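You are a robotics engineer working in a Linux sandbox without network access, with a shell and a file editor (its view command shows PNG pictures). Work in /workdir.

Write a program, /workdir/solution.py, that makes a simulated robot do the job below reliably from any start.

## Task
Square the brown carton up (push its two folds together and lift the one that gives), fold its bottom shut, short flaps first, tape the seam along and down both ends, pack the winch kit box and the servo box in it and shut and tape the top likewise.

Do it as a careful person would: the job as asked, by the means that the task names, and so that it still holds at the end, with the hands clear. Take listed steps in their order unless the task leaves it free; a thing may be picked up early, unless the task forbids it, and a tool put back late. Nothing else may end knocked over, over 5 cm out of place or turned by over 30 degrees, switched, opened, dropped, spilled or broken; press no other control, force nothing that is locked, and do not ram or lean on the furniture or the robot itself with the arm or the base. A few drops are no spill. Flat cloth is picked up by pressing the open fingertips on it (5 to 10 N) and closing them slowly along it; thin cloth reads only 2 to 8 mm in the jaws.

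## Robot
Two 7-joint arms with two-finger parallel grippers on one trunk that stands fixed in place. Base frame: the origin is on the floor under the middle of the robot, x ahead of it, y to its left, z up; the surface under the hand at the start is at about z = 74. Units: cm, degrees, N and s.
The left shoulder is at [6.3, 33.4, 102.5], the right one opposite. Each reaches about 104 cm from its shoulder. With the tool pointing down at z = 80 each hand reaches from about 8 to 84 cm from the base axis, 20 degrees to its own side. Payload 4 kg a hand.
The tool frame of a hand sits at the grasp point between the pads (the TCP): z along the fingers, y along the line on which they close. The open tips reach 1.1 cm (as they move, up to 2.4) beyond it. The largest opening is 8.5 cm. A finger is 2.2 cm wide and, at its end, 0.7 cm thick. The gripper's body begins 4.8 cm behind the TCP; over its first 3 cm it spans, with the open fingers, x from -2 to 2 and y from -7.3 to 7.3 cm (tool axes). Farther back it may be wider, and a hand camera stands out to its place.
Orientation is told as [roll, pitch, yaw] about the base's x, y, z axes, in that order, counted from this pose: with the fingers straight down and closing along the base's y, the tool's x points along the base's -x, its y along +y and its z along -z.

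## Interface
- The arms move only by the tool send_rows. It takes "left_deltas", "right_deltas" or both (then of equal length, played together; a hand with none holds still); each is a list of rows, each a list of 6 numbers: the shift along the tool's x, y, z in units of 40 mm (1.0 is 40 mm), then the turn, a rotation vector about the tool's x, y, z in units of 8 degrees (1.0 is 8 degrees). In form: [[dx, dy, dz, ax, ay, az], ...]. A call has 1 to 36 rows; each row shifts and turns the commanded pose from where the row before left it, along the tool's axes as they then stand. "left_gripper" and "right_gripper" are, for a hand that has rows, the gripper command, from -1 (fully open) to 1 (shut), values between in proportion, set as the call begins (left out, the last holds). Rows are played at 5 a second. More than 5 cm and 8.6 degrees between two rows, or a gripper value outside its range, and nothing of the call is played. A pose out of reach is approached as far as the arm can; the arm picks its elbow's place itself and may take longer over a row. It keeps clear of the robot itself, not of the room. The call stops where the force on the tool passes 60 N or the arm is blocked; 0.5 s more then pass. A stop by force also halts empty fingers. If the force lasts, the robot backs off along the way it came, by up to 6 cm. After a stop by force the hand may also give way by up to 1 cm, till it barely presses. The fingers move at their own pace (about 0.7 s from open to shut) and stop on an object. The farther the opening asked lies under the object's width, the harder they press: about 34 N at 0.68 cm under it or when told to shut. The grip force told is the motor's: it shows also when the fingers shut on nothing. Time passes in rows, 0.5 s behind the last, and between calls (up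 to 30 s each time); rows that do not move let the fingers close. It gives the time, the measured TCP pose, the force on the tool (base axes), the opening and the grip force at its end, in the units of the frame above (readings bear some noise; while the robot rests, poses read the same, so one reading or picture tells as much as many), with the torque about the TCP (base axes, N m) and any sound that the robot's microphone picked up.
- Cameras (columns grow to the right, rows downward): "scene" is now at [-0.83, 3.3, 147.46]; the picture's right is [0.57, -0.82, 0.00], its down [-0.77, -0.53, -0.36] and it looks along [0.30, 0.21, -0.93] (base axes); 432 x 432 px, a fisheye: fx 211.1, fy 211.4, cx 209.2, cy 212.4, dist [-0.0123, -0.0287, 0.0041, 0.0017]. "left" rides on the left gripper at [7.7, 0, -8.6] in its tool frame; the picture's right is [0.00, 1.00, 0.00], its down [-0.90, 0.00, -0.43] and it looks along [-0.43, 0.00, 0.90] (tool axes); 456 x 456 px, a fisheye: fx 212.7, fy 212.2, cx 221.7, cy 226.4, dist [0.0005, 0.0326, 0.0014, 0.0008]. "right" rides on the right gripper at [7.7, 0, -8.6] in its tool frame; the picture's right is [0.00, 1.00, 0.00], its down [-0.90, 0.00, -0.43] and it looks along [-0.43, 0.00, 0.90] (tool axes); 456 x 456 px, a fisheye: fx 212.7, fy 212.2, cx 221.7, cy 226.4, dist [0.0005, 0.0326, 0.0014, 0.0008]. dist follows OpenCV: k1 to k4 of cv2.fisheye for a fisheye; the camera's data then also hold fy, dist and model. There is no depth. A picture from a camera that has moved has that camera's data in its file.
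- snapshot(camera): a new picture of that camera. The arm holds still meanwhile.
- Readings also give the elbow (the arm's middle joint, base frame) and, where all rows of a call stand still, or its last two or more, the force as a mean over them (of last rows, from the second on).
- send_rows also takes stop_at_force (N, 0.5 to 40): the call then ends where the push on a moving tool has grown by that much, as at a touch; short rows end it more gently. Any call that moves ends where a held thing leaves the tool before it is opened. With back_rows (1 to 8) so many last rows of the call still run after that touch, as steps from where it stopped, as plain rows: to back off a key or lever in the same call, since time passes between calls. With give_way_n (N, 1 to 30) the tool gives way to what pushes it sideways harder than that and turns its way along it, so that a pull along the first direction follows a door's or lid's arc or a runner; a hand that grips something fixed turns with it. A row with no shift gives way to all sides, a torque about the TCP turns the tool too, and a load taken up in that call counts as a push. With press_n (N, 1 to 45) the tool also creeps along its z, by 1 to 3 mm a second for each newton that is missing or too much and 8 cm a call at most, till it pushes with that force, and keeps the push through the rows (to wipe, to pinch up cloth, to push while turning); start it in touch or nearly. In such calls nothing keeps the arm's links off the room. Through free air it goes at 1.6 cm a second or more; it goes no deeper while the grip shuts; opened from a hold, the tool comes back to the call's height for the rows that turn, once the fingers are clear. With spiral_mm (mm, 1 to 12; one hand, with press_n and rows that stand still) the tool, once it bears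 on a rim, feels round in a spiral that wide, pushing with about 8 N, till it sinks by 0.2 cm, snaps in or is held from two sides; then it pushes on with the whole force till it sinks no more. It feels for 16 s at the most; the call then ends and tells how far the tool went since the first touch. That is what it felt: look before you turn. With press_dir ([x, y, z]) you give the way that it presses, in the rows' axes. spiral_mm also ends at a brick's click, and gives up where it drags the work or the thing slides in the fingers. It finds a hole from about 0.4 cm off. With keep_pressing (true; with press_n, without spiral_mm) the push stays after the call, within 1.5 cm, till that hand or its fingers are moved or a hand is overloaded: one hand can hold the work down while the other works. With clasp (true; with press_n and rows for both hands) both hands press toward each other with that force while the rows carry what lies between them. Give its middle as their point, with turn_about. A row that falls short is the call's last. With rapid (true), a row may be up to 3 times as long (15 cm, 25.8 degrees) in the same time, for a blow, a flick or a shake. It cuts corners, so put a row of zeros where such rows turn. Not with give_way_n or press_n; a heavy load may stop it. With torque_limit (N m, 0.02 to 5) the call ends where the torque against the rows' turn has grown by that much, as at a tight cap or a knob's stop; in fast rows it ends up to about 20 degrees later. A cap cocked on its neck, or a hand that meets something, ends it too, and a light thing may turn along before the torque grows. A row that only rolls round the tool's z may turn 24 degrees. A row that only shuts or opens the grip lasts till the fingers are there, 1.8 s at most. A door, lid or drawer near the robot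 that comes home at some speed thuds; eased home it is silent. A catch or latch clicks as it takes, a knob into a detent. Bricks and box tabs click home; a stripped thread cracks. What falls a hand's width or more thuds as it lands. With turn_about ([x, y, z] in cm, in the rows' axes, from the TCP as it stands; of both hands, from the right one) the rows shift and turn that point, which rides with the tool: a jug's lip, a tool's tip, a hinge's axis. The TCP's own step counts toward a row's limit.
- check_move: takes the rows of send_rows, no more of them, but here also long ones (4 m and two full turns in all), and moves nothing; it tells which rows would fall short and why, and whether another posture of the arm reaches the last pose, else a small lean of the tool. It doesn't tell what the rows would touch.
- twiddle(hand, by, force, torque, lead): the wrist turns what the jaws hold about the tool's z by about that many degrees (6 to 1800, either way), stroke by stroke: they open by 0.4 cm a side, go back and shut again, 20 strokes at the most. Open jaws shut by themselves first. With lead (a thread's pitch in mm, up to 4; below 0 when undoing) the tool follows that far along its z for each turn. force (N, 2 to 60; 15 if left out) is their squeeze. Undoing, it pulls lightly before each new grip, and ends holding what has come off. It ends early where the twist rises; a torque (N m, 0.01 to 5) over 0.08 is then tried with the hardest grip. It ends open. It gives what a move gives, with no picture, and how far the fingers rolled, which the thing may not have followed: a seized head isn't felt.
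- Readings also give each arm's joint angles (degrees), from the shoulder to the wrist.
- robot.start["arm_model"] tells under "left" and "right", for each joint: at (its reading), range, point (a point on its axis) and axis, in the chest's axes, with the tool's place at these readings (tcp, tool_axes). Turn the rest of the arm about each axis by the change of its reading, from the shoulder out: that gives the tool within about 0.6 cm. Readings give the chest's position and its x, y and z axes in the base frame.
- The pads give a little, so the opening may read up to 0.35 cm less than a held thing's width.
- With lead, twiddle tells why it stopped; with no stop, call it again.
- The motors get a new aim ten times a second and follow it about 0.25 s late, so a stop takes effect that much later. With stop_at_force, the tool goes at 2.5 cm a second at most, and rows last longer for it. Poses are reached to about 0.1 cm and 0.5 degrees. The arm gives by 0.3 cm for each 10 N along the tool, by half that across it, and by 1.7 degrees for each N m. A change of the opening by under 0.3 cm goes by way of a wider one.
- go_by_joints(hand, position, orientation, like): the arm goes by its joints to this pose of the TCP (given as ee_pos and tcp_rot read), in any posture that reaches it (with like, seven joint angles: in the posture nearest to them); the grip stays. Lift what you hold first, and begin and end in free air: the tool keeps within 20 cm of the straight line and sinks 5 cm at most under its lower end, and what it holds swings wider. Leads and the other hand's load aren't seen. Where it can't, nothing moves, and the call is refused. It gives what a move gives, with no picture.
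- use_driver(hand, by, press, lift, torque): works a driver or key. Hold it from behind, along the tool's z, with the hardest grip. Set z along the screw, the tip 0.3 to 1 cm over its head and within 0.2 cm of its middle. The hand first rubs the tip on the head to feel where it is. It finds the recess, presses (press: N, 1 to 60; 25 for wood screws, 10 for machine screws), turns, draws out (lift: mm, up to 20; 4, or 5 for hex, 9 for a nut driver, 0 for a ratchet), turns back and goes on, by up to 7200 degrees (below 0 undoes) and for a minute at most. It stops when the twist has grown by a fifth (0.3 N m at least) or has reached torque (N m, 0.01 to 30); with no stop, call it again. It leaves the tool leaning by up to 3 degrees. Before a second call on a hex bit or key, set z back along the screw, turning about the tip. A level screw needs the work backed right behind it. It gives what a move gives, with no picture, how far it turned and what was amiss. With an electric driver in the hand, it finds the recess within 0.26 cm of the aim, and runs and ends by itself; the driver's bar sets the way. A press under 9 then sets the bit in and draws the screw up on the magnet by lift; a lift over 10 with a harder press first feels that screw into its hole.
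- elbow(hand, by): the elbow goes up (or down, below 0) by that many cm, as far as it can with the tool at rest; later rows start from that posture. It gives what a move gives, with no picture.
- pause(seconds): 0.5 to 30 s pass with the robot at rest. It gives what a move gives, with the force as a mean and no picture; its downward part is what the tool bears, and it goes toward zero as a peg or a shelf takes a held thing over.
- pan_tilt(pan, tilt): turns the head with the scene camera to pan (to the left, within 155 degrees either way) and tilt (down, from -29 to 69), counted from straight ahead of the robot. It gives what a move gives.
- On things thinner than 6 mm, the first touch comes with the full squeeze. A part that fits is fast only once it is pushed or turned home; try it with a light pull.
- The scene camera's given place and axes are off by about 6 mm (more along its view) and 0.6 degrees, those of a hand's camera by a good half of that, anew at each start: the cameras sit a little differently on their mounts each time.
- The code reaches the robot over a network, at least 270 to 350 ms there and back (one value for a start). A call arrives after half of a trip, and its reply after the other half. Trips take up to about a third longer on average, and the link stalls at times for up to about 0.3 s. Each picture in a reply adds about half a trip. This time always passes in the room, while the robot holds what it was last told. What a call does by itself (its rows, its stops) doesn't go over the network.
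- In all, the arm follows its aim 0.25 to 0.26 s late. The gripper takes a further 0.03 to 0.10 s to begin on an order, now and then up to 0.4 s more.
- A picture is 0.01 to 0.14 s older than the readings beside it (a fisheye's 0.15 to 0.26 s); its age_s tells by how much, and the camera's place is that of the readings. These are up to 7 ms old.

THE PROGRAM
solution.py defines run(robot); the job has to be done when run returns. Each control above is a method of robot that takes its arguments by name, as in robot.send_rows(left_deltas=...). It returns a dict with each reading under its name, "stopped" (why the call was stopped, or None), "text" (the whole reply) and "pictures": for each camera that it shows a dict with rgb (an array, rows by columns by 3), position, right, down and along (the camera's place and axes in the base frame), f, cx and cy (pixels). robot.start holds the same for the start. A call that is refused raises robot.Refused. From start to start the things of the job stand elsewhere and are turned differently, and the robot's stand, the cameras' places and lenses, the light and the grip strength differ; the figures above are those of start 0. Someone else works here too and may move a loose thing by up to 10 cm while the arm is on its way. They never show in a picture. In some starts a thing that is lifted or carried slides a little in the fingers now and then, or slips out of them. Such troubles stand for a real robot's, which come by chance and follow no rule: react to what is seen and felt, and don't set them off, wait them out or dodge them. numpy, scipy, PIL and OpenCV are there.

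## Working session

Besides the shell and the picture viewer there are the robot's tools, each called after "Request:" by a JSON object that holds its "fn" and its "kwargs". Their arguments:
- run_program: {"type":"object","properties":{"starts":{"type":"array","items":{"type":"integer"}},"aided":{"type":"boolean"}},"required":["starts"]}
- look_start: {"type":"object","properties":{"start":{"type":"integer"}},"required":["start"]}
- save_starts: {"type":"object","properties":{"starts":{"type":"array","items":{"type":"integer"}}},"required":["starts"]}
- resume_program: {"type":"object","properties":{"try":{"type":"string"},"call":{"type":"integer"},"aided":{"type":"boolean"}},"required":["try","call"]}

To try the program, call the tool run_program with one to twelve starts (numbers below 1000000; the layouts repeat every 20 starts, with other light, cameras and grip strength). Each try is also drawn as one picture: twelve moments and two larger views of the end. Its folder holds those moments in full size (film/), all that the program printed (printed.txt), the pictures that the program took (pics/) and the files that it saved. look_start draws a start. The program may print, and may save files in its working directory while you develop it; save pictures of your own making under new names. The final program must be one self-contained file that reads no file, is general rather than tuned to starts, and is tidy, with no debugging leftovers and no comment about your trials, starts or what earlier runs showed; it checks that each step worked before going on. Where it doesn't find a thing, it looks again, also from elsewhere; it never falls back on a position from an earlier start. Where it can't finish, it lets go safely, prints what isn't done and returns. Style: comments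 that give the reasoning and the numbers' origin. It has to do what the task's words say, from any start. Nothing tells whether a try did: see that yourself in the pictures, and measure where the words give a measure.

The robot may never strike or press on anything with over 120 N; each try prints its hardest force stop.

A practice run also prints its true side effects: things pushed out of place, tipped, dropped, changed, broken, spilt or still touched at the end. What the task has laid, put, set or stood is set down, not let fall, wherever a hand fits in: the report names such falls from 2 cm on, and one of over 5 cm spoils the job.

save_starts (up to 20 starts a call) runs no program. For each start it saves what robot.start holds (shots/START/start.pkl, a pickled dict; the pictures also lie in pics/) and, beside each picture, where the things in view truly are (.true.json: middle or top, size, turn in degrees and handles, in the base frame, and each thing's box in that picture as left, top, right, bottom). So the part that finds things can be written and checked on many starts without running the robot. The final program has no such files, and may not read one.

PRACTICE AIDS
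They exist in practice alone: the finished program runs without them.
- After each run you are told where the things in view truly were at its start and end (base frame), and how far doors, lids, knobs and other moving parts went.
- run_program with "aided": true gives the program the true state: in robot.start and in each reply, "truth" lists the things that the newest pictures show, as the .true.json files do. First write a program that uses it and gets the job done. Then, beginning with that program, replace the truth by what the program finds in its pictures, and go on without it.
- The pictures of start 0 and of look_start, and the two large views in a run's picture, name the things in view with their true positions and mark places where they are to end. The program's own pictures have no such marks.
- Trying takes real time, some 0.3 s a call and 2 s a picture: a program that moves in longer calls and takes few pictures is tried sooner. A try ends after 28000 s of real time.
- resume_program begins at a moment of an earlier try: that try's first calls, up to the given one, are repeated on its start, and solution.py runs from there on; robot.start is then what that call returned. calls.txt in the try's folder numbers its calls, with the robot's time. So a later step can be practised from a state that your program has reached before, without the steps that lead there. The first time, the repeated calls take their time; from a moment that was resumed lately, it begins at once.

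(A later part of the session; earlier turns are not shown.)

Request:
{"fn": "run_program", "kwargs": {"starts": [1032,1033,1034,1035,1036,1037,1038,1039,1040,1041,1046,1051]}}

```text
start 1032: the program ran to its end; ended at 989 s after 423 calls; force stops 0; side effects: none; picture: runs/087_start1032/film.png
truly, at the start (base frame, cm): winch kit box middle [37.9, 28.0, 76.2], turned 30.0 degrees; brown carton inside top [40.6, -6.3, 81.8], turned -95.0 degrees; servo box middle [63.9, 11.1, 75.8], turned 85.0 degrees; brown carton back wall middle [43.8, -21.6, 75.1], turned to 178.0 degrees (shut 90.0, open 0.0); brown carton back bottom flap middle [35.0, -20.9, 75.1], turned to 0.0 degrees (shut 90.0, open 0.0); brown carton back top flap middle [52.7, -22.4, 75.1], turned to 0.0 degrees (shut 90.0, open 0.0); brown carton front bottom flap middle [36.2, -6.0, 74.2], turned to 0.0 degrees (shut 90.0, open 0.0); brown carton left wall middle [45.4, -3.2, 74.8], turned to 2.0 degrees (shut 90.0, open 0.0); brown carton left bottom flap middle [36.9, -2.5, 74.8], turned to 0.0 degrees (shut 90.0, open 0.0); brown carton front top flap middle [53.9, -7.4, 74.2], turned to 0.0 degrees (shut 90.0, open 0.0); brown carton left top flap middle [53.8, -3.9, 74.8], turned to 0.0 degrees (shut 90.0, open 0.0); red tape gun middle [48.0, -48.9, 76.9], turned 14.0 degrees
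truly, at the end (base frame, cm): brown carton middle [46.2, -21.8, 79.2], turned -174.0 degrees; brown carton front top flap middle [45.8, -18.0, 84.3], turned to 90.4 degrees (shut 90.0, open 0.0); brown carton back top flap middle [44.6, -10.4, 84.3], turned to 90.4 degrees (shut 90.0, open 0.0); red tape gun middle [48.4, -48.7, 76.9], turned 14.0 degrees; brown carton back wall middle [44.2, -6.6, 79.2], turned to 91.6 degrees (shut 90.0, open 0.0); brown carton right top flap middle [37.9, -14.9, 83.8], turned to 91.7 degrees (shut 90.0, open 0.0); brown carton left top flap middle [52.5, -13.5, 83.7], turned to 93.2 degrees (shut 90.0, open 0.0); brown carton right wall middle [34.1, -15.4, 79.2], turned to 88.4 degrees (shut 90.0, open 0.0); brown carton left wall middle [56.3, -13.0, 79.2], turned to 88.4 degrees (shut 90.0, open 0.0)
truly, parts that move: brown carton back wall turns from 90 (shut) to 0 (open) degrees: 178 at the start, 45 to 178 on the way, 91.6 at the end; brown carton back bottom flap turns from 90 (shut) to 0 (open) degrees: 0 at the start, 0 to 90.4 on the way, 90.2 at the end; brown carton back top flap turns from 90 (shut) to 0 (open) degrees: 0 at the start, -7.4 to 90.4 on the way, 90.4 at the end; brown carton front bottom flap turns from 90 (shut) to 0 (open) degrees: 0 at the start, -0.1 to 90.5 on the way, 90.2 at the end; brown carton left wall turns from 90 (shut) to 0 (open) degrees: 2 at the start, 2 to 135 on the way, 88.4 at the end; brown carton left bottom flap turns from 90 (shut) to 0 (open) degrees: 0 at the start, 0 to 172 on the way, 91.5 at the end; brown carton front top flap turns from 90 (shut) to 0 (open) degrees: 0 at the start, -7.3 to 90.5 on the way, 90.4 at the end; brown carton left top flap turns from 90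 (shut) to 0 (open) degrees: 0 at the start, 0 to 169.5 on the way, 93.2 at the end
Trouble: the load slipped out of the hand.
Done: the carton is packed and taped.

start 1033: the program ran to its end; ended at 859 s after 403 calls; force stops 0; side effects: none; picture: runs/087_start1033/film.png
truly, at the start (base frame, cm): brown carton middle [54.5, -6.0, 74.2], turned -119.0 degrees; winch kit box middle [52.3, 29.1, 76.2], turned 7.0 degrees; brown carton inside top [50.6, -3.8, 81.8], turned -119.0 degrees; servo box middle [53.9, 15.2, 75.8], turned 19.0 degrees; brown carton back wall middle [47.2, -19.1, 75.1], turned to 178.0 degrees (shut 90.0, open 0.0); brown carton back top flap middle [55.0, -23.4, 75.1], turned to 0.0 degrees (shut 90.0, open 0.0); brown carton back bottom flap middle [39.4, -14.7, 75.1], turned to 0.0 degrees (shut 90.0, open 0.0); brown carton front top flap middle [62.2, -10.3, 74.2], turned to 0.0 degrees (shut 90.0, open 0.0); brown carton left wall middle [56.2, -2.9, 74.8], turned to 2.0 degrees (shut 90.0, open 0.0); brown carton left top flap middle [63.6, -7.0, 74.8], turned to 0.0 degrees (shut 90.0, open 0.0); brown carton front bottom flap middle [46.7, -1.7, 74.2], turned to 0.0 degrees (shut 90.0, open 0.0); brown carton left bottom flap middle [48.8, 1.2, 74.8], turned to 0.0 degrees (shut 90.0, open 0.0); red tape gun middle [55.8, -45.3, 76.9], turned -5.0 degrees; teal club t-shirt middle [80.1, 28.1, 77.8]; carton leaflet middle [83.4, -12.9, 87.3], turned -86.0 degrees
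truly, at the end (base frame, cm): brown carton middle [46.2, -22.0, 79.2], turned -175.0 degrees; brown carton front top flap middle [45.9, -18.1, 84.3], turned to 90.4 degrees (shut 90.0, open 0.0); brown carton back top flap middle [45.2, -10.4, 84.3], turned to 90.5 degrees (shut 90.0, open 0.0); brown carton back wall middle [44.9, -6.6, 79.2], turned to 90.0 degrees (shut 90.0, open 0.0); brown carton right top flap middle [38.2, -15.0, 83.7], turned to 92.7 degrees (shut 90.0, open 0.0); red tape gun middle [55.8, -45.2, 76.9], turned -5.0 degrees; brown carton left top flap middle [52.9, -13.6, 83.7], turned to 92.9 degrees (shut 90.0, open 0.0); brown carton right wall middle [34.4, -15.3, 79.2], turned to 90.0 degrees (shut 90.0, open 0.0); brown carton left wall middle [56.7, -13.3, 79.2], turned to 90.0 degrees (shut 90.0, open 0.0)
truly, parts that move: brown carton back wall turns from 90 (shut) to 0 (open) degrees: 178 at the start, 45 to 178 on the way, 90 at the end; brown carton back top flap turns from 90 (shut) to 0 (open) degrees: 0 at the start, -7.9 to 90.5 on the way, 90.5 at the end; brown carton back bottom flap turns from 90 (shut) to 0 (open) degrees: 0 at the start, 0 to 90.5 on the way, 90.2 at the end; brown carton front top flap turns from 90 (shut) to 0 (open) degrees: 0 at the start, -7.6 to 90.5 on the way, 90.4 at the end; brown carton left wall turns from 90 (shut) to 0 (open) degrees: 2 at the start, 2 to 135 on the way, 90 at the end; brown carton left top flap turns from 90 (shut) to 0 (open) degrees: 0 at the start, 0 to 170.8 on the way, 92.9 at the end; brown carton front bottom flap turns from 90 (shut) to 0 (open) degrees: 0 at the start, -1 to 90.5 on the way, 90 at the end; brown carton left bottom flap turns from 90 (shut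) to 0 (open) degrees: 0 at the start, 0 to 171 on the way, 89.7 at the end
Trouble: the load slipped out of the hand.
Done: the carton is packed and taped.

start 1034: the program ran to its end; ended at 877 s after 382 calls; force stops 0; side effects: none; picture: runs/087_start1034/film.png
truly, at the start (base frame, cm): winch kit box middle [36.8, 18.1, 76.2], turned 114.0 degrees; brown carton inside top [39.4, -7.2, 81.8], turned -89.0 degrees; servo box middle [49.4, 14.5, 75.8], turned -34.0 degrees; brown carton back top flap middle [53.0, -22.0, 75.1], turned to 0.0 degrees (shut 90.0, open 0.0); brown carton back wall middle [44.1, -22.1, 75.1], turned to 178.0 degrees (shut 90.0, open 0.0); carton leaflet middle [70.9, -12.9, 87.3], turned -84.0 degrees; brown carton front top flap middle [52.8, -7.0, 74.2], turned to 0.0 degrees (shut 90.0, open 0.0); brown carton back bottom flap middle [35.3, -22.3, 75.1], turned to 0.0 degrees (shut 90.0, open 0.0); brown carton left top flap middle [52.3, -3.5, 74.8], turned to 0.0 degrees (shut 90.0, open 0.0); brown carton left wall middle [43.9, -3.6, 74.8], turned to 2.0 degrees (shut 90.0, open 0.0); brown carton front bottom flap middle [35.0, -7.3, 74.2], turned to 0.0 degrees (shut 90.0, open 0.0); red tape gun middle [46.9, -45.5, 76.9], turned 10.0 degrees; brown carton left bottom flap middle [35.4, -3.8, 74.8], turned to 0.0 degrees (shut 90.0, open 0.0); teal club t-shirt middle [75.1, 28.2, 77.8]
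truly, at the end (base frame, cm): brown carton middle [42.0, -22.0, 79.2], turned -174.0 degrees; brown carton front top flap middle [41.6, -18.2, 84.3], turned to 90.4 degrees (shut 90.0, open 0.0); brown carton back top flap middle [40.4, -10.6, 84.3], turned to 90.4 degrees (shut 90.0, open 0.0); red tape gun middle [47.1, -45.6, 76.9], turned 10.0 degrees; brown carton back wall middle [40.0, -6.8, 79.2], turned to 91.6 degrees (shut 90.0, open 0.0); brown carton left top flap middle [48.3, -13.7, 83.7], turned to 93.9 degrees (shut 90.0, open 0.0); brown carton right top flap middle [33.7, -15.1, 83.7], turned to 92.5 degrees (shut 90.0, open 0.0); brown carton left wall middle [52.1, -13.3, 79.2], turned to 88.4 degrees (shut 90.0, open 0.0); brown carton right wall middle [29.9, -15.5, 79.2], turned to 88.4 degrees (shut 90.0, open 0.0); carton leaflet middle [70.9, -12.9, 87.3], turned -84.0 degrees
truly, parts that move: brown carton back top flap turns from 90 (shut) to 0 (open) degrees: 0 at the start, -7 to 90.4 on the way, 90.4 at the end; brown carton back wall turns from 90 (shut) to 0 (open) degrees: 178 at the start, 45 to 178 on the way, 91.6 at the end; brown carton front top flap turns from 90 (shut) to 0 (open) degrees: 0 at the start, -7.4 to 90.5 on the way, 90.4 at the end; brown carton back bottom flap turns from 90 (shut) to 0 (open) degrees: 0 at the start, 0 to 90.4 on the way, 90.2 at the end; brown carton left top flap turns from 90 (shut) to 0 (open) degrees: 0 at the start, 0 to 172 on the way, 93.9 at the end; brown carton left wall turns from 90 (shut) to 0 (open) degrees: 2 at the start, 2 to 135 on the way, 88.4 at the end; brown carton front bottom flap turns from 90 (shut) to 0 (open) degrees: 0 at the start, 0 to 90.5 on the way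, 90.2 at the end; brown carton left bottom flap turns from 90 (shut) to 0 (open) degrees: 0 at the start, 0 to 172 on the way, 92.3 at the end
Done: the carton is packed and taped.

start 1035: the program ran to its end; ended at 921 s after 404 calls; force stops 0; side effects: none; picture: runs/087_start1035/film.png
truly, at the start (base frame, cm): brown carton middle [47.6, -24.5, 74.2], turned -81.0 degrees; winch kit box middle [32.4, -7.8, 76.2], turned 12.0 degrees; brown carton inside top [43.2, -25.2, 81.8], turned -81.0 degrees; servo box middle [48.7, -4.5, 75.8], turned 142.0 degrees; red tape gun middle [45.6, -65.6, 76.9], turned 5.0 degrees; brown carton back wall middle [50.0, -39.3, 75.1], turned to 178.0 degrees (shut 90.0, open 0.0); brown carton back top flap middle [58.8, -37.9, 75.1], turned to 0.0 degrees (shut 90.0, open 0.0); brown carton back bottom flap middle [41.2, -40.7, 75.1], turned to 0.0 degrees (shut 90.0, open 0.0); carton leaflet middle [73.7, -33.8, 87.3], turned -87.0 degrees; brown carton left wall middle [47.1, -21.0, 74.8], turned to 2.0 degrees (shut 90.0, open 0.0); brown carton left top flap middle [55.5, -19.7, 74.8], turned to 0.0 degrees (shut 90.0, open 0.0); brown carton left bottom flap middle [38.7, -22.4, 74.8], turned to 0.0 degrees (shut 90.0, open 0.0); teal club t-shirt middle [75.4, -75.7, 77.5]; teal club t-shirt middle [75.1, 13.1, 77.8]; brown carton front top flap middle [56.4, -23.1, 74.2], turned to 0.0 degrees (shut 90.0, open 0.0); brown carton front bottom flap middle [38.8, -25.9, 74.2], turned to 0.0 degrees (shut 90.0, open 0.0)
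truly, at the end (base frame, cm): brown carton middle [42.4, -22.0, 79.2], turned -174.0 degrees; brown carton front top flap middle [42.0, -18.2, 84.3], turned to 90.3 degrees (shut 90.0, open 0.0); brown carton back top flap middle [41.0, -10.5, 84.3], turned to 90.4 degrees (shut 90.0, open 0.0); brown carton back wall middle [40.6, -6.7, 79.2], turned to 91.3 degrees (shut 90.0, open 0.0); brown carton left top flap middle [48.9, -13.7, 83.6], turned to 94.1 degrees (shut 90.0, open 0.0); brown carton right top flap middle [34.2, -15.0, 83.8], turned to 91.7 degrees (shut 90.0, open 0.0); brown carton left wall middle [52.6, -13.3, 79.2], turned to 88.7 degrees (shut 90.0, open 0.0); brown carton right wall middle [30.4, -15.4, 79.2], turned to 88.7 degrees (shut 90.0, open 0.0); carton leaflet middle [73.7, -33.8, 87.3], turned -87.0 degrees; red tape gun middle [45.7, -65.2, 76.9], turned 5.0 degrees; teal club t-shirt middle [75.1, 13.1, 77.8]
truly, parts that move: brown carton back wall turns from 90 (shut) to 0 (open) degrees: 178 at the start, 45 to 178 on the way, 91.3 at the end; brown carton back top flap turns from 90 (shut) to 0 (open) degrees: 0 at the start, -7.3 to 90.4 on the way, 90.4 at the end; brown carton back bottom flap turns from 90 (shut) to 0 (open) degrees: 0 at the start, -0.4 to 90.5 on the way, 90.2 at the end; brown carton left wall turns from 90 (shut) to 0 (open) degrees: 2 at the start, 2 to 135 on the way, 88.7 at the end; brown carton left top flap turns from 90 (shut) to 0 (open) degrees: 0 at the start, 0 to 171.4 on the way, 94.1 at the end; brown carton left bottom flap turns from 90 (shut) to 0 (open) degrees: 0 at the start, 0 to 167.9 on the way, 89.7 at the end; brown carton front top flap turns from 90 (shut) to 0 (open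) degrees: 0 at the start, -7.2 to 90.5 on the way, 90.3 at the end; brown carton front bottom flap turns from 90 (shut) to 0 (open) degrees: 0 at the start, -0.5 to 90.4 on the way, 90 at the end
Done: the carton is packed and taped.

start 1036: the program ran to its end; ended at 898 s after 411 calls; force stops 0; side effects: none; picture: runs/087_start1036/film.png
truly, at the start (base frame, cm): brown carton middle [49.2, -21.7, 74.2], turned -79.0 degrees; winch kit box middle [43.6, 2.1, 76.2], turned -170.0 degrees; brown carton inside top [44.8, -22.6, 81.8], turned -79.0 degrees; servo box middle [61.0, 5.8, 75.8], turned -33.0 degrees; red tape gun middle [47.3, -55.2, 76.9], turned -2.0 degrees; brown carton back wall middle [52.1, -36.4, 75.1], turned to 178.0 degrees (shut 90.0, open 0.0); brown carton back bottom flap middle [43.4, -38.1, 75.1], turned to 0.0 degrees (shut 90.0, open 0.0); brown carton back top flap middle [60.8, -34.7, 75.1], turned to 0.0 degrees (shut 90.0, open 0.0); carton leaflet middle [80.3, -29.5, 87.3], turned -101.0 degrees; brown carton left top flap middle [56.8, -16.6, 74.8], turned to 0.0 degrees (shut 90.0, open 0.0); brown carton front bottom flap middle [40.5, -23.4, 74.2], turned to 0.0 degrees (shut 90.0, open 0.0); brown carton left wall middle [48.5, -18.3, 74.8], turned to 2.0 degrees (shut 90.0, open 0.0); teal club t-shirt middle [80.1, 13.1, 77.8]; brown carton front top flap middle [57.9, -20.0, 74.2], turned to 0.0 degrees (shut 90.0, open 0.0); brown carton left bottom flap middle [40.2, -19.9, 74.8], turned to 0.0 degrees (shut 90.0, open 0.0)
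truly, at the end (base frame, cm): brown carton middle [46.5, -21.8, 79.2], turned -173.0 degrees; brown carton front top flap middle [46.0, -18.0, 84.3], turned to 90.2 degrees (shut 90.0, open 0.0); brown carton back top flap middle [44.6, -10.4, 84.3], turned to 90.4 degrees (shut 90.0, open 0.0); brown carton back wall middle [44.1, -6.6, 79.2], turned to 92.0 degrees (shut 90.0, open 0.0); brown carton right top flap middle [38.0, -15.0, 83.7], turned to 92.6 degrees (shut 90.0, open 0.0); brown carton left top flap middle [52.6, -13.4, 83.7], turned to 92.9 degrees (shut 90.0, open 0.0); red tape gun middle [47.3, -54.9, 76.9], turned -1.0 degrees; brown carton right wall middle [34.2, -15.5, 79.2], turned to 88.0 degrees (shut 90.0, open 0.0); brown carton left wall middle [56.4, -12.9, 79.2], turned to 88.0 degrees (shut 90.0, open 0.0); carton leaflet middle [80.3, -29.5, 87.3], turned -101.0 degrees
truly, parts that move: brown carton back wall turns from 90 (shut) to 0 (open) degrees: 178 at the start, 45 to 178 on the way, 92 at the end; brown carton back bottom flap turns from 90 (shut) to 0 (open) degrees: 0 at the start, 0 to 90.4 on the way, 90.1 at the end; brown carton back top flap turns from 90 (shut) to 0 (open) degrees: 0 at the start, -7.1 to 90.4 on the way, 90.4 at the end; brown carton left top flap turns from 90 (shut) to 0 (open) degrees: 0 at the start, 0 to 170.2 on the way, 92.9 at the end; brown carton front bottom flap turns from 90 (shut) to 0 (open) degrees: 0 at the start, -0.5 to 90.5 on the way, 90 at the end; brown carton left wall turns from 90 (shut) to 0 (open) degrees: 2 at the start, 2 to 135 on the way, 88 at the end; brown carton front top flap turns from 90 (shut) to 0 (open) degrees: 0 at the start, -7.4 to 90.4 on the way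, 90.2 at the end; brown carton left bottom flap turns from 90 (shut) to 0 (open) degrees: 0 at the start, 0 to 172 on the way, 90.8 at the end
Done: the carton is packed and taped.

start 1037: the program ran to its end; ended at 799 s after 361 calls; force stops 0; side effects: none; picture: runs/087_start1037/film.png
truly, at the start (base frame, cm): brown carton middle [47.3, -1.3, 74.2], turned -86.0 degrees; winch kit box middle [42.7, 25.1, 76.2], turned -82.0 degrees; brown carton inside top [42.8, -1.6, 81.8], turned -86.0 degrees; servo box middle [55.1, 17.3, 75.8], turned 2.0 degrees; brown carton back wall middle [48.2, -16.3, 75.1], turned to 178.0 degrees (shut 90.0, open 0.0); brown carton back top flap middle [57.1, -15.7, 75.1], turned to 0.0 degrees (shut 90.0, open 0.0); brown carton back bottom flap middle [39.3, -16.8, 75.1], turned to 0.0 degrees (shut 90.0, open 0.0); brown carton front top flap middle [56.1, -0.8, 74.2], turned to 0.0 degrees (shut 90.0, open 0.0); carton leaflet middle [77.7, -10.1, 87.3], turned -99.0 degrees; brown carton left wall middle [47.1, 2.2, 74.8], turned to 2.0 degrees (shut 90.0, open 0.0); brown carton left top flap middle [55.5, 2.7, 74.8], turned to 0.0 degrees (shut 90.0, open 0.0); brown carton front bottom flap middle [38.4, -1.9, 74.2], turned to 0.0 degrees (shut 90.0, open 0.0); brown carton left bottom flap middle [38.6, 1.7, 74.8], turned to 0.0 degrees (shut 90.0, open 0.0); teal club t-shirt middle [80.1, 33.2, 77.8]; red tape gun middle [53.7, -43.4, 76.9], turned 4.0 degrees
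truly, at the end (base frame, cm): brown carton middle [46.8, -21.6, 79.2], turned -175.0 degrees; brown carton back top flap middle [45.3, -10.1, 84.3], turned to 90.4 degrees (shut 90.0, open 0.0); brown carton front top flap middle [46.4, -17.8, 84.3], turned to 90.3 degrees (shut 90.0, open 0.0); brown carton back wall middle [44.9, -6.3, 79.2], turned to 91.6 degrees (shut 90.0, open 0.0); red tape gun middle [53.7, -43.2, 76.9], turned 5.0 degrees; brown carton right top flap middle [38.5, -14.6, 83.7], turned to 93.1 degrees (shut 90.0, open 0.0); brown carton left top flap middle [53.2, -13.4, 83.8], turned to 92.0 degrees (shut 90.0, open 0.0); brown carton right wall middle [34.7, -15.0, 79.2], turned to 88.4 degrees (shut 90.0, open 0.0); brown carton left wall middle [57.0, -12.9, 79.2], turned to 88.4 degrees (shut 90.0, open 0.0)
truly, parts that move: brown carton back wall turns from 90 (shut) to 0 (open) degrees: 178 at the start, 45 to 178 on the way, 91.6 at the end; brown carton back top flap turns from 90 (shut) to 0 (open) degrees: 0 at the start, -6.7 to 90.4 on the way, 90.4 at the end; brown carton back bottom flap turns from 90 (shut) to 0 (open) degrees: 0 at the start, 0 to 90.5 on the way, 90.2 at the end; brown carton front top flap turns from 90 (shut) to 0 (open) degrees: 0 at the start, -6.7 to 90.4 on the way, 90.3 at the end; brown carton left wall turns from 90 (shut) to 0 (open) degrees: 2 at the start, 2 to 135 on the way, 88.4 at the end; brown carton left top flap turns from 90 (shut) to 0 (open) degrees: 0 at the start, 0 to 168.9 on the way, 92 at the end; brown carton front bottom flap turns from 90 (shut) to 0 (open) degrees: 0 at the start, -0.1 to 90.4 on the way, 90 at the end; brown carton left bottom flap turns from 90 (shut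) to 0 (open) degrees: 0 at the start, 0 to 166.6 on the way, 89.7 at the end
Done: the carton is packed and taped.

start 1038: the program ran to its end; ended at 882 s after 400 calls; force stops 0; side effects: none; picture: runs/087_start1038/film.png
truly, at the start (base frame, cm): brown carton middle [38.5, -9.9, 74.2], turned -95.0 degrees; winch kit box middle [45.1, 20.5, 76.2], turned -33.0 degrees; brown carton inside top [34.1, -9.5, 81.8], turned -95.0 degrees; servo box middle [42.9, 7.8, 75.8], turned -40.0 degrees; carton leaflet middle [69.9, -16.6, 87.3], turned -74.0 degrees; brown carton back top flap middle [46.1, -25.6, 75.1], turned to 0.0 degrees (shut 90.0, open 0.0); teal club t-shirt middle [70.1, 23.1, 77.8]; brown carton front top flap middle [47.4, -10.6, 74.2], turned to 0.0 degrees (shut 90.0, open 0.0); brown carton left top flap middle [47.3, -7.1, 74.8], turned to 0.0 degrees (shut 90.0, open 0.0); brown carton back wall middle [37.2, -24.8, 75.1], turned to 178.0 degrees (shut 90.0, open 0.0); brown carton left wall middle [38.8, -6.4, 74.8], turned to 2.0 degrees (shut 90.0, open 0.0); brown carton back bottom flap middle [28.4, -24.0, 75.1], turned to 0.0 degrees (shut 90.0, open 0.0); brown carton front bottom flap middle [29.7, -9.1, 74.2], turned to 0.0 degrees (shut 90.0, open 0.0); brown carton left bottom flap middle [30.4, -5.6, 74.8], turned to 0.0 degrees (shut 90.0, open 0.0); red tape gun middle [42.8, -56.1, 76.9], turned 13.0 degrees
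truly, at the end (base frame, cm): brown carton middle [39.4, -21.8, 79.2], turned -174.0 degrees; brown carton front top flap middle [39.0, -18.0, 84.3], turned to 90.3 degrees (shut 90.0, open 0.0); brown carton back top flap middle [37.9, -10.4, 84.3], turned to 90.4 degrees (shut 90.0, open 0.0); brown carton back wall middle [37.5, -6.6, 79.2], turned to 91.7 degrees (shut 90.0, open 0.0); brown carton left top flap middle [45.8, -13.5, 83.7], turned to 92.5 degrees (shut 90.0, open 0.0); brown carton right top flap middle [31.1, -14.8, 83.8], turned to 91.9 degrees (shut 90.0, open 0.0); red tape gun middle [43.1, -56.1, 76.9], turned 13.0 degrees; brown carton left wall middle [49.6, -13.0, 79.2], turned to 88.3 degrees (shut 90.0, open 0.0); brown carton right wall middle [27.3, -15.3, 79.2], turned to 88.3 degrees (shut 90.0, open 0.0); carton leaflet middle [69.9, -16.6, 87.3], turned -74.0 degrees; teal club t-shirt middle [70.1, 23.1, 77.8]
truly, parts that move: brown carton back top flap turns from 90 (shut) to 0 (open) degrees: 0 at the start, -5.1 to 90.4 on the way, 90.4 at the end; brown carton front top flap turns from 90 (shut) to 0 (open) degrees: 0 at the start, -4.6 to 90.4 on the way, 90.3 at the end; brown carton left top flap turns from 90 (shut) to 0 (open) degrees: 0 at the start, 0 to 170.1 on the way, 92.5 at the end; brown carton back wall turns from 90 (shut) to 0 (open) degrees: 178 at the start, 45.1 to 178 on the way, 91.7 at the end; brown carton left wall turns from 90 (shut) to 0 (open) degrees: 2 at the start, 2 to 134.9 on the way, 88.3 at the end; brown carton back bottom flap turns from 90 (shut) to 0 (open) degrees: 0 at the start, -1.4 to 90.4 on the way, 90.1 at the end; brown carton front bottom flap turns from 90 (shut) to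 0 (open) degrees: 0 at the start, -1.5 to 90.5 on the way, 90 at the end; brown carton left bottom flap turns from 90 (shut) to 0 (open) degrees: 0 at the start, 0 to 170.9 on the way, 89.7 at the end
Trouble: the short flaps did not go down.
Done: the carton is packed and taped.

start 1039: the program ran to its end; ended at 832 s after 382 calls; force stops 0; side effects: none; picture: runs/087_start1039/film.png
truly, at the start (base frame, cm): winch kit box middle [56.6, 8.6, 76.2], turned -167.0 degrees; brown carton inside top [49.2, -8.5, 81.8], turned -101.0 degrees; servo box middle [48.2, 18.3, 75.8], turned -152.0 degrees; brown carton back wall middle [50.7, -24.0, 75.1], turned to 178.0 degrees (shut 90.0, open 0.0); brown carton back bottom flap middle [42.0, -22.3, 75.1], turned to 0.0 degrees (shut 90.0, open 0.0); brown carton back top flap middle [59.4, -25.7, 75.1], turned to 0.0 degrees (shut 90.0, open 0.0); brown carton left wall middle [54.3, -5.9, 74.8], turned to 2.0 degrees (shut 90.0, open 0.0); brown carton front bottom flap middle [44.9, -7.6, 74.2], turned to 0.0 degrees (shut 90.0, open 0.0); brown carton front top flap middle [62.3, -11.0, 74.2], turned to 0.0 degrees (shut 90.0, open 0.0); brown carton left bottom flap middle [45.9, -4.2, 74.8], turned to 0.0 degrees (shut 90.0, open 0.0); brown carton left top flap middle [62.6, -7.5, 74.8], turned to 0.0 degrees (shut 90.0, open 0.0); red tape gun middle [57.4, -50.5, 76.9], turned -1.0 degrees; carton leaflet middle [88.7, -24.4, 87.3], turned -81.0 degrees; teal club t-shirt middle [85.1, 23.2, 77.8]
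truly, at the end (base frame, cm): brown carton middle [46.2, -21.4, 79.2], turned -174.0 degrees; brown carton back top flap middle [44.5, -9.9, 84.3], turned to 90.4 degrees (shut 90.0, open 0.0); brown carton front top flap middle [45.8, -17.6, 84.3], turned to 90.3 degrees (shut 90.0, open 0.0); brown carton back wall middle [44.1, -6.1, 79.2], turned to 91.7 degrees (shut 90.0, open 0.0); brown carton left top flap middle [52.5, -13.1, 83.8], turned to 91.2 degrees (shut 90.0, open 0.0); brown carton right top flap middle [37.8, -14.4, 83.8], turned to 91.5 degrees (shut 90.0, open 0.0); red tape gun middle [57.2, -50.2, 76.9], turned 0.0 degrees; brown carton left wall middle [56.3, -12.6, 79.2], turned to 88.3 degrees (shut 90.0, open 0.0); brown carton right wall middle [34.0, -14.9, 79.2], turned to 88.3 degrees (shut 90.0, open 0.0)
truly, parts that move: brown carton back wall turns from 90 (shut) to 0 (open) degrees: 178 at the start, 45 to 178 on the way, 91.7 at the end; brown carton back bottom flap turns from 90 (shut) to 0 (open) degrees: 0 at the start, 0 to 90.3 on the way, 90.1 at the end; brown carton back top flap turns from 90 (shut) to 0 (open) degrees: 0 at the start, -7.3 to 90.4 on the way, 90.4 at the end; brown carton left wall turns from 90 (shut) to 0 (open) degrees: 2 at the start, 2 to 135 on the way, 88.3 at the end; brown carton front bottom flap turns from 90 (shut) to 0 (open) degrees: 0 at the start, 0 to 90.3 on the way, 90 at the end; brown carton front top flap turns from 90 (shut) to 0 (open) degrees: 0 at the start, -5.4 to 90.4 on the way, 90.3 at the end; brown carton left bottom flap turns from 90 (shut) to 0 (open) degrees: 0 at the start, 0 to 166.3 on the way, 89.7 at the end; brown carton left top flap turns from 90 (shut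) to 0 (open) degrees: 0 at the start, 0 to 167.7 on the way, 91.2 at the end
Done: the carton is packed and taped.

start 1040: the program ran to its end; ended at 805 s after 363 calls; force stops 0; side effects: none; picture: runs/087_start1040/film.png
truly, at the start (base frame, cm): winch kit box middle [68.1, 20.4, 76.2], turned -49.0 degrees; brown carton inside top [54.0, 1.8, 81.8], turned -113.0 degrees; servo box middle [49.6, 26.9, 75.8], turned -49.0 degrees; brown carton back wall middle [52.3, -13.8, 75.1], turned to 178.0 degrees (shut 90.0, open 0.0); brown carton back top flap middle [60.4, -17.2, 75.1], turned to 0.0 degrees (shut 90.0, open 0.0); brown carton back bottom flap middle [44.1, -10.3, 75.1], turned to 0.0 degrees (shut 90.0, open 0.0); brown carton front top flap middle [66.3, -3.4, 74.2], turned to 0.0 degrees (shut 90.0, open 0.0); brown carton front bottom flap middle [49.9, 3.5, 74.2], turned to 0.0 degrees (shut 90.0, open 0.0); brown carton left wall middle [59.5, 3.3, 74.8], turned to 2.0 degrees (shut 90.0, open 0.0); red tape gun middle [54.3, -36.1, 76.9], turned -14.0 degrees; brown carton left top flap middle [67.3, 0.0, 74.8], turned to 0.0 degrees (shut 90.0, open 0.0); brown carton left bottom flap middle [51.7, 6.6, 74.8], turned to 0.0 degrees (shut 90.0, open 0.0); carton leaflet middle [88.0, -19.4, 87.3], turned -88.0 degrees
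truly, at the end (base frame, cm): brown carton middle [46.0, -20.3, 79.2], turned -177.0 degrees; brown carton front top flap middle [45.8, -16.5, 84.3], turned to 90.4 degrees (shut 90.0, open 0.0); brown carton back top flap middle [45.1, -8.8, 84.3], turned to 90.4 degrees (shut 90.0, open 0.0); red tape gun middle [54.6, -36.0, 76.9], turned -14.0 degrees; brown carton back wall middle [44.9, -4.9, 79.2], turned to 90.8 degrees (shut 90.0, open 0.0); brown carton right top flap middle [38.1, -13.0, 83.8], turned to 92.1 degrees (shut 90.0, open 0.0); brown carton left top flap middle [52.8, -12.2, 83.7], turned to 92.6 degrees (shut 90.0, open 0.0); brown carton right wall middle [34.3, -13.3, 79.2], turned to 89.2 degrees (shut 90.0, open 0.0)
truly, parts that move: brown carton back wall turns from 90 (shut) to 0 (open) degrees: 178 at the start, 45 to 178 on the way, 90.8 at the end; brown carton back top flap turns from 90 (shut) to 0 (open) degrees: 0 at the start, -6.5 to 90.4 on the way, 90.4 at the end; brown carton back bottom flap turns from 90 (shut) to 0 (open) degrees: 0 at the start, 0 to 90.5 on the way, 90.2 at the end; brown carton front top flap turns from 90 (shut) to 0 (open) degrees: 0 at the start, -6.5 to 90.5 on the way, 90.4 at the end; brown carton front bottom flap turns from 90 (shut) to 0 (open) degrees: 0 at the start, -0.3 to 90.4 on the way, 90.1 at the end; brown carton left wall turns from 90 (shut) to 0 (open) degrees: 2 at the start, 2 to 135 on the way, 89.2 at the end; brown carton left top flap turns from 90 (shut) to 0 (open) degrees: 0 at the start, 0 to 169.8 on the way, 92.6 at the end; brown carton left bottom flap turns from 90 (shut) to 0 (open) degrees: 0 at the start, 0 to 167.5 on the way, 89.7 at the end
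Done: the carton is packed and taped.

start 1041: the program ran to its end; ended at 829 s after 363 calls; force stops 0; side effects: none; picture: runs/087_start1041/film.png
truly, at the start (base frame, cm): brown carton middle [47.6, 2.1, 74.2], turned -105.0 degrees; winch kit box middle [38.6, 22.6, 76.2], turned 123.0 degrees; brown carton inside top [43.3, 3.3, 81.8], turned -105.0 degrees; servo box middle [59.7, 21.8, 75.8], turned 121.0 degrees; brown carton back wall middle [43.6, -12.4, 75.1], turned to 178.0 degrees (shut 90.0, open 0.0); brown carton back top flap middle [52.2, -14.7, 75.1], turned to 0.0 degrees (shut 90.0, open 0.0); brown carton back bottom flap middle [35.1, -10.0, 75.1], turned to 0.0 degrees (shut 90.0, open 0.0); brown carton left wall middle [48.6, 5.5, 74.8], turned to 2.0 degrees (shut 90.0, open 0.0); brown carton front top flap middle [56.2, -0.3, 74.2], turned to 0.0 degrees (shut 90.0, open 0.0); brown carton front bottom flap middle [39.1, 4.4, 74.2], turned to 0.0 degrees (shut 90.0, open 0.0); brown carton left top flap middle [56.7, 3.2, 74.8], turned to 0.0 degrees (shut 90.0, open 0.0); brown carton left bottom flap middle [40.4, 7.7, 74.8], turned to 0.0 degrees (shut 90.0, open 0.0); teal club t-shirt middle [80.1, 33.1, 77.8]; carton leaflet middle [79.4, -15.1, 87.3], turned -93.0 degrees; red tape gun middle [48.9, -43.5, 76.9], turned 23.0 degrees
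truly, at the end (base frame, cm): brown carton middle [46.5, -22.0, 79.2], turned -176.0 degrees; brown carton front top flap middle [46.2, -18.2, 84.3], turned to 90.3 degrees (shut 90.0, open 0.0); brown carton back top flap middle [45.3, -10.5, 84.3], turned to 90.3 degrees (shut 90.0, open 0.0); red tape gun middle [49.2, -43.3, 76.9], turned 23.0 degrees; brown carton back wall middle [45.0, -6.7, 79.2], turned to 91.9 degrees (shut 90.0, open 0.0); brown carton right top flap middle [38.4, -14.7, 83.8], turned to 91.1 degrees (shut 90.0, open 0.0); brown carton left top flap middle [53.1, -14.0, 83.7], turned to 92.7 degrees (shut 90.0, open 0.0); brown carton right wall middle [34.6, -15.1, 79.2], turned to 88.1 degrees (shut 90.0, open 0.0); brown carton left wall middle [56.9, -13.6, 79.2], turned to 88.1 degrees (shut 90.0, open 0.0)
truly, parts that move: brown carton back wall turns from 90 (shut) to 0 (open) degrees: 178 at the start, 45 to 178 on the way, 91.9 at the end; brown carton back top flap turns from 90 (shut) to 0 (open) degrees: 0 at the start, -7.1 to 90.4 on the way, 90.3 at the end; brown carton back bottom flap turns from 90 (shut) to 0 (open) degrees: 0 at the start, 0 to 90.5 on the way, 90.2 at the end; brown carton left wall turns from 90 (shut) to 0 (open) degrees: 2 at the start, 2 to 135 on the way, 88.1 at the end; brown carton front top flap turns from 90 (shut) to 0 (open) degrees: 0 at the start, -7.3 to 90.4 on the way, 90.3 at the end; brown carton front bottom flap turns from 90 (shut) to 0 (open) degrees: 0 at the start, 0 to 90.4 on the way, 90.1 at the end; brown carton left top flap turns from 90 (shut) to 0 (open) degrees: 0 at the start, 0 to 169.7 on the way, 92.7 at the end; brown carton left bottom flap turns from 90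 (shut) to 0 (open) degrees: 0 at the start, 0 to 170.1 on the way, 89.7 at the end
Done: the carton is packed and taped.

start 1046: the program ran to its end; ended at 934 s after 401 calls; force stops 0; side effects: none; picture: runs/087_start1046/film.png
truly, at the start (base frame, cm): winch kit box middle [40.1, 3.4, 76.2], turned -172.0 degrees; brown carton inside top [47.7, -12.6, 81.8], turned -110.0 degrees; servo box middle [41.7, 13.4, 75.8], turned 92.0 degrees; brown carton back wall middle [46.8, -28.2, 75.1], turned to 178.0 degrees (shut 90.0, open 0.0); brown carton back top flap middle [55.1, -31.3, 75.1], turned to 0.0 degrees (shut 90.0, open 0.0); brown carton back bottom flap middle [38.4, -25.2, 75.1], turned to 0.0 degrees (shut 90.0, open 0.0); brown carton left wall middle [53.1, -10.8, 74.8], turned to 2.0 degrees (shut 90.0, open 0.0); brown carton front top flap middle [60.2, -17.2, 74.2], turned to 0.0 degrees (shut 90.0, open 0.0); brown carton front bottom flap middle [43.5, -11.1, 74.2], turned to 0.0 degrees (shut 90.0, open 0.0); brown carton left top flap middle [61.1, -13.7, 74.8], turned to 0.0 degrees (shut 90.0, open 0.0); brown carton left bottom flap middle [45.1, -8.0, 74.8], turned to 0.0 degrees (shut 90.0, open 0.0); red tape gun middle [47.4, -53.1, 76.9], turned 0.0 degrees; carton leaflet middle [83.2, -34.8, 87.3], turned -97.0 degrees
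truly, at the end (base frame, cm): brown carton middle [46.1, -21.4, 79.2], turned -176.0 degrees; brown carton back top flap middle [45.1, -9.9, 84.3], turned to 90.5 degrees (shut 90.0, open 0.0); brown carton front top flap middle [45.8, -17.6, 84.3], turned to 90.2 degrees (shut 90.0, open 0.0); brown carton back wall middle [44.9, -6.1, 79.2], turned to 90.9 degrees (shut 90.0, open 0.0); brown carton left top flap middle [52.8, -13.3, 83.8], turned to 92.2 degrees (shut 90.0, open 0.0); brown carton right top flap middle [38.1, -14.2, 83.7], turned to 93.1 degrees (shut 90.0, open 0.0); red tape gun middle [47.9, -53.0, 76.9], turned 0.0 degrees; brown carton right wall middle [34.3, -14.5, 79.2], turned to 89.1 degrees (shut 90.0, open 0.0); brown carton left wall middle [56.6, -13.0, 79.2], turned to 89.1 degrees (shut 90.0, open 0.0)
truly, parts that move: brown carton back wall turns from 90 (shut) to 0 (open) degrees: 178 at the start, 45 to 178 on the way, 90.9 at the end; brown carton back top flap turns from 90 (shut) to 0 (open) degrees: 0 at the start, -6.4 to 90.5 on the way, 90.5 at the end; brown carton back bottom flap turns from 90 (shut) to 0 (open) degrees: 0 at the start, 0 to 90.4 on the way, 90.1 at the end; brown carton left wall turns from 90 (shut) to 0 (open) degrees: 2 at the start, 2 to 135 on the way, 89.1 at the end; brown carton front top flap turns from 90 (shut) to 0 (open) degrees: 0 at the start, -6.5 to 90.4 on the way, 90.2 at the end; brown carton front bottom flap turns from 90 (shut) to 0 (open) degrees: 0 at the start, -0.6 to 90.4 on the way, 90 at the end; brown carton left top flap turns from 90 (shut) to 0 (open) degrees: 0 at the start, 0 to 167.5 on the way, 92.2 at the end; brown carton left bottom flap turns from 90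 (shut) to 0 (open) degrees: 0 at the start, 0 to 163.1 on the way, 89.7 at the end
Done: the carton is packed and taped.

start 1051: the program ran to its end; ended at 897 s after 402 calls; force stops 0; side effects: none; picture: runs/087_start1051/film.png
truly, at the start (base frame, cm): brown carton middle [49.5, -6.0, 74.2], turned -90.0 degrees; winch kit box middle [44.1, 12.8, 76.2], turned 60.0 degrees; brown carton inside top [45.0, -6.0, 81.8], turned -90.0 degrees; servo box middle [62.6, 25.0, 75.8], turned 70.0 degrees; brown carton back bottom flap middle [40.6, -21.0, 75.1], turned to 0.0 degrees (shut 90.0, open 0.0); brown carton back wall middle [49.5, -21.0, 75.1], turned to 178.0 degrees (shut 90.0, open 0.0); brown carton front bottom flap middle [40.6, -6.0, 74.2], turned to 0.0 degrees (shut 90.0, open 0.0); brown carton left bottom flap middle [41.0, -2.5, 74.8], turned to 0.0 degrees (shut 90.0, open 0.0); brown carton left wall middle [49.5, -2.5, 74.8], turned to 2.0 degrees (shut 90.0, open 0.0); brown carton back top flap middle [58.4, -21.0, 75.1], turned to 0.0 degrees (shut 90.0, open 0.0); brown carton front top flap middle [58.4, -6.0, 74.2], turned to 0.0 degrees (shut 90.0, open 0.0); brown carton left top flap middle [58.0, -2.5, 74.8], turned to 0.0 degrees (shut 90.0, open 0.0); teal club t-shirt middle [80.1, 28.2, 77.8]; carton leaflet middle [77.5, -13.5, 87.3], turned -90.0 degrees
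truly, at the end (base frame, cm): brown carton middle [46.2, -21.7, 79.2], turned -175.0 degrees; brown carton front top flap middle [45.8, -17.9, 84.3], turned to 90.3 degrees (shut 90.0, open 0.0); brown carton back top flap middle [44.8, -10.3, 84.3], turned to 90.4 degrees (shut 90.0, open 0.0); brown carton back wall middle [44.5, -6.5, 79.2], turned to 91.3 degrees (shut 90.0, open 0.0); red tape gun middle [50.5, -46.6, 76.9], turned 0.0 degrees; brown carton right top flap middle [38.0, -14.7, 83.7], turned to 92.9 degrees (shut 90.0, open 0.0); brown carton left top flap middle [52.7, -13.5, 83.7], turned to 92.6 degrees (shut 90.0, open 0.0); brown carton right wall middle [34.2, -15.1, 79.2], turned to 88.7 degrees (shut 90.0, open 0.0)
truly, parts that move: brown carton back bottom flap turns from 90 (shut) to 0 (open) degrees: 0 at the start, 0 to 90.6 on the way, 90.2 at the end; brown carton back wall turns from 90 (shut) to 0 (open) degrees: 178 at the start, 45 to 178 on the way, 91.3 at the end; brown carton front bottom flap turns from 90 (shut) to 0 (open) degrees: 0 at the start, 0 to 90.4 on the way, 90 at the end; brown carton left bottom flap turns from 90 (shut) to 0 (open) degrees: 0 at the start, 0 to 166 on the way, 89.7 at the end; brown carton left wall turns from 90 (shut) to 0 (open) degrees: 2 at the start, 2 to 135 on the way, 88.7 at the end; brown carton back top flap turns from 90 (shut) to 0 (open) degrees: 0 at the start, -7.5 to 90.5 on the way, 90.4 at the end; brown carton front top flap turns from 90 (shut) to 0 (open) degrees: 0 at the start, -7.4 to 90.4 on the way, 90.3 at the end; brown carton left top flap turns from 90 (shut) to 0 (open) degrees: 0 at the start, 0 to 168.7 on the way, 92.6 at the end
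Trouble: the servo box has been moved.
Done: the carton is packed and taped.
```

```bash
cd /workdir && cat look.py look2.py && for f in 0 4 8; do ./look.py 087 $f 4; cp tmp/a.png tmp/a087_$f.png; done; ls -la tmp/a087*
```

```text
#!/usr/bin/env python3
"""chk.py RUN [first n]: per start: bottom taped, packed, top taped (scene), last left, last right"""
import sys,json,os; sys.path.insert(0,'/workdir')
from vt import *
def view(f):
    p=json.load(open(f[:-4]+'.json')); p['rgb']=np.array(Image.open(f).convert('RGB'))
    return View(f.split('_')[-1][:-4],p,[])
def zoom(v,c,r,n=260):
    A=frame(c-v.position,np.cross(c-v.position,Z)).T
    st=(np.arange(n)-n/2)/(n/2)*r/np.linalg.norm(c-v.position); rays=np.dstack([*np.meshgrid(st,st),np.ones((n,n))])
    return v.sample(v.position+rays@A)[0].copy()
ds=sorted(glob.glob(f'runs/{sys.argv[1]}*'))
if len(sys.argv)>2: ds=ds[int(sys.argv[2]):int(sys.argv[2])+int(sys.argv[3])]
ims=[]
for d in ds:
    fs=sorted(glob.glob(d+'/pics/*_scene.png')); num=[int(os.path.basename(f)[:3]) for f in fs]
    gaps=[i for i in range(1,len(fs)) if num[i]-num[i-1]>=44]
    b=gaps[-2] if len(gaps)>1 else gaps[0]
    c=vec(45,-13,84)
    blue=[]
    for f in fs:
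        z=zoom(view(f),c,10,100).astype(int); blue.append(((z[...,2]>z[...,0]+35)&(z[...,2]>z[...,1]+10)).sum()+((z[...,1]>z[...,0]+20)&(z[...,1]>z[...,2]+20)).sum())
    k=b+int(np.argmax(blue[b:]))
    row=[zoom(view(fs[b]),c+vec(0,0,3),19),zoom(view(fs[k]),c,19),zoom(view(fs[-1]),c-vec(0,0,2),17)]
    for h in ('left','right'): row.append(zoom(view(sorted(glob.glob(d+f'/pics/*_{h}.png'))[-1]),c-vec(0,0,2),19))
    cv2.putText(row[0],d[-4:],(5,20),0,.6,(255,0,255),2); ims+=row
    print(d,[num[i] for i in gaps],num[k])
sheet(ims,5,s=260)
#!/usr/bin/env python3
"""chk2.py RUN: the packed carton just before the top strip"""
import sys,json,os; sys.path.insert(0,'/workdir')
exec(open('look.py').read().split("ds=sorted")[0])
ims=[]
for d in sorted(glob.glob(f'runs/{sys.argv[1]}*')):
    fs=sorted(glob.glob(d+'/pics/*_scene.png')); c=vec(45,-13,82)
    blue=[]
    for f in fs[-14:]:
        z=zoom(view(f),c,8,100).astype(int); blue.append(((z[...,2]>z[...,0]+60)&(z[...,2]>z[...,1]+30)).sum())
    z=zoom(view(fs[-14:][int(np.argmax(blue))]),c,17); cv2.putText(z,d[-4:],(5,20),0,.6,(255,0,255),2); ims.append(z)
sheet(ims,6,s=210)
runs/087_start1032 [254, 456] 312
runs/087_start1033 [215, 435] 283
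runs/087_start1034 [219, 416] 275
runs/087_start1035 [235, 437] 300
runs/087_start1036 [242, 442] 294
runs/087_start1037 [191, 393] 245
runs/087_start1038 [234, 432] 287
runs/087_start1039 [219, 415] 283
runs/087_start1040 [193, 395] 271
runs/087_start1041 [197, 397] 254
runs/087_start1046 [237, 434] 312
runs/087_start1051 [213, 434] 284
-rw-r--r-- 1 agent agent 1219500 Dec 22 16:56 tmp/a087_0.png
-rw-r--r-- 1 agent agent 1213893 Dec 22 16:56 tmp/a087_4.png
-rw-r--r-- 1 agent agent 1214442 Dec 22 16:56 tmp/a087_8.png
```

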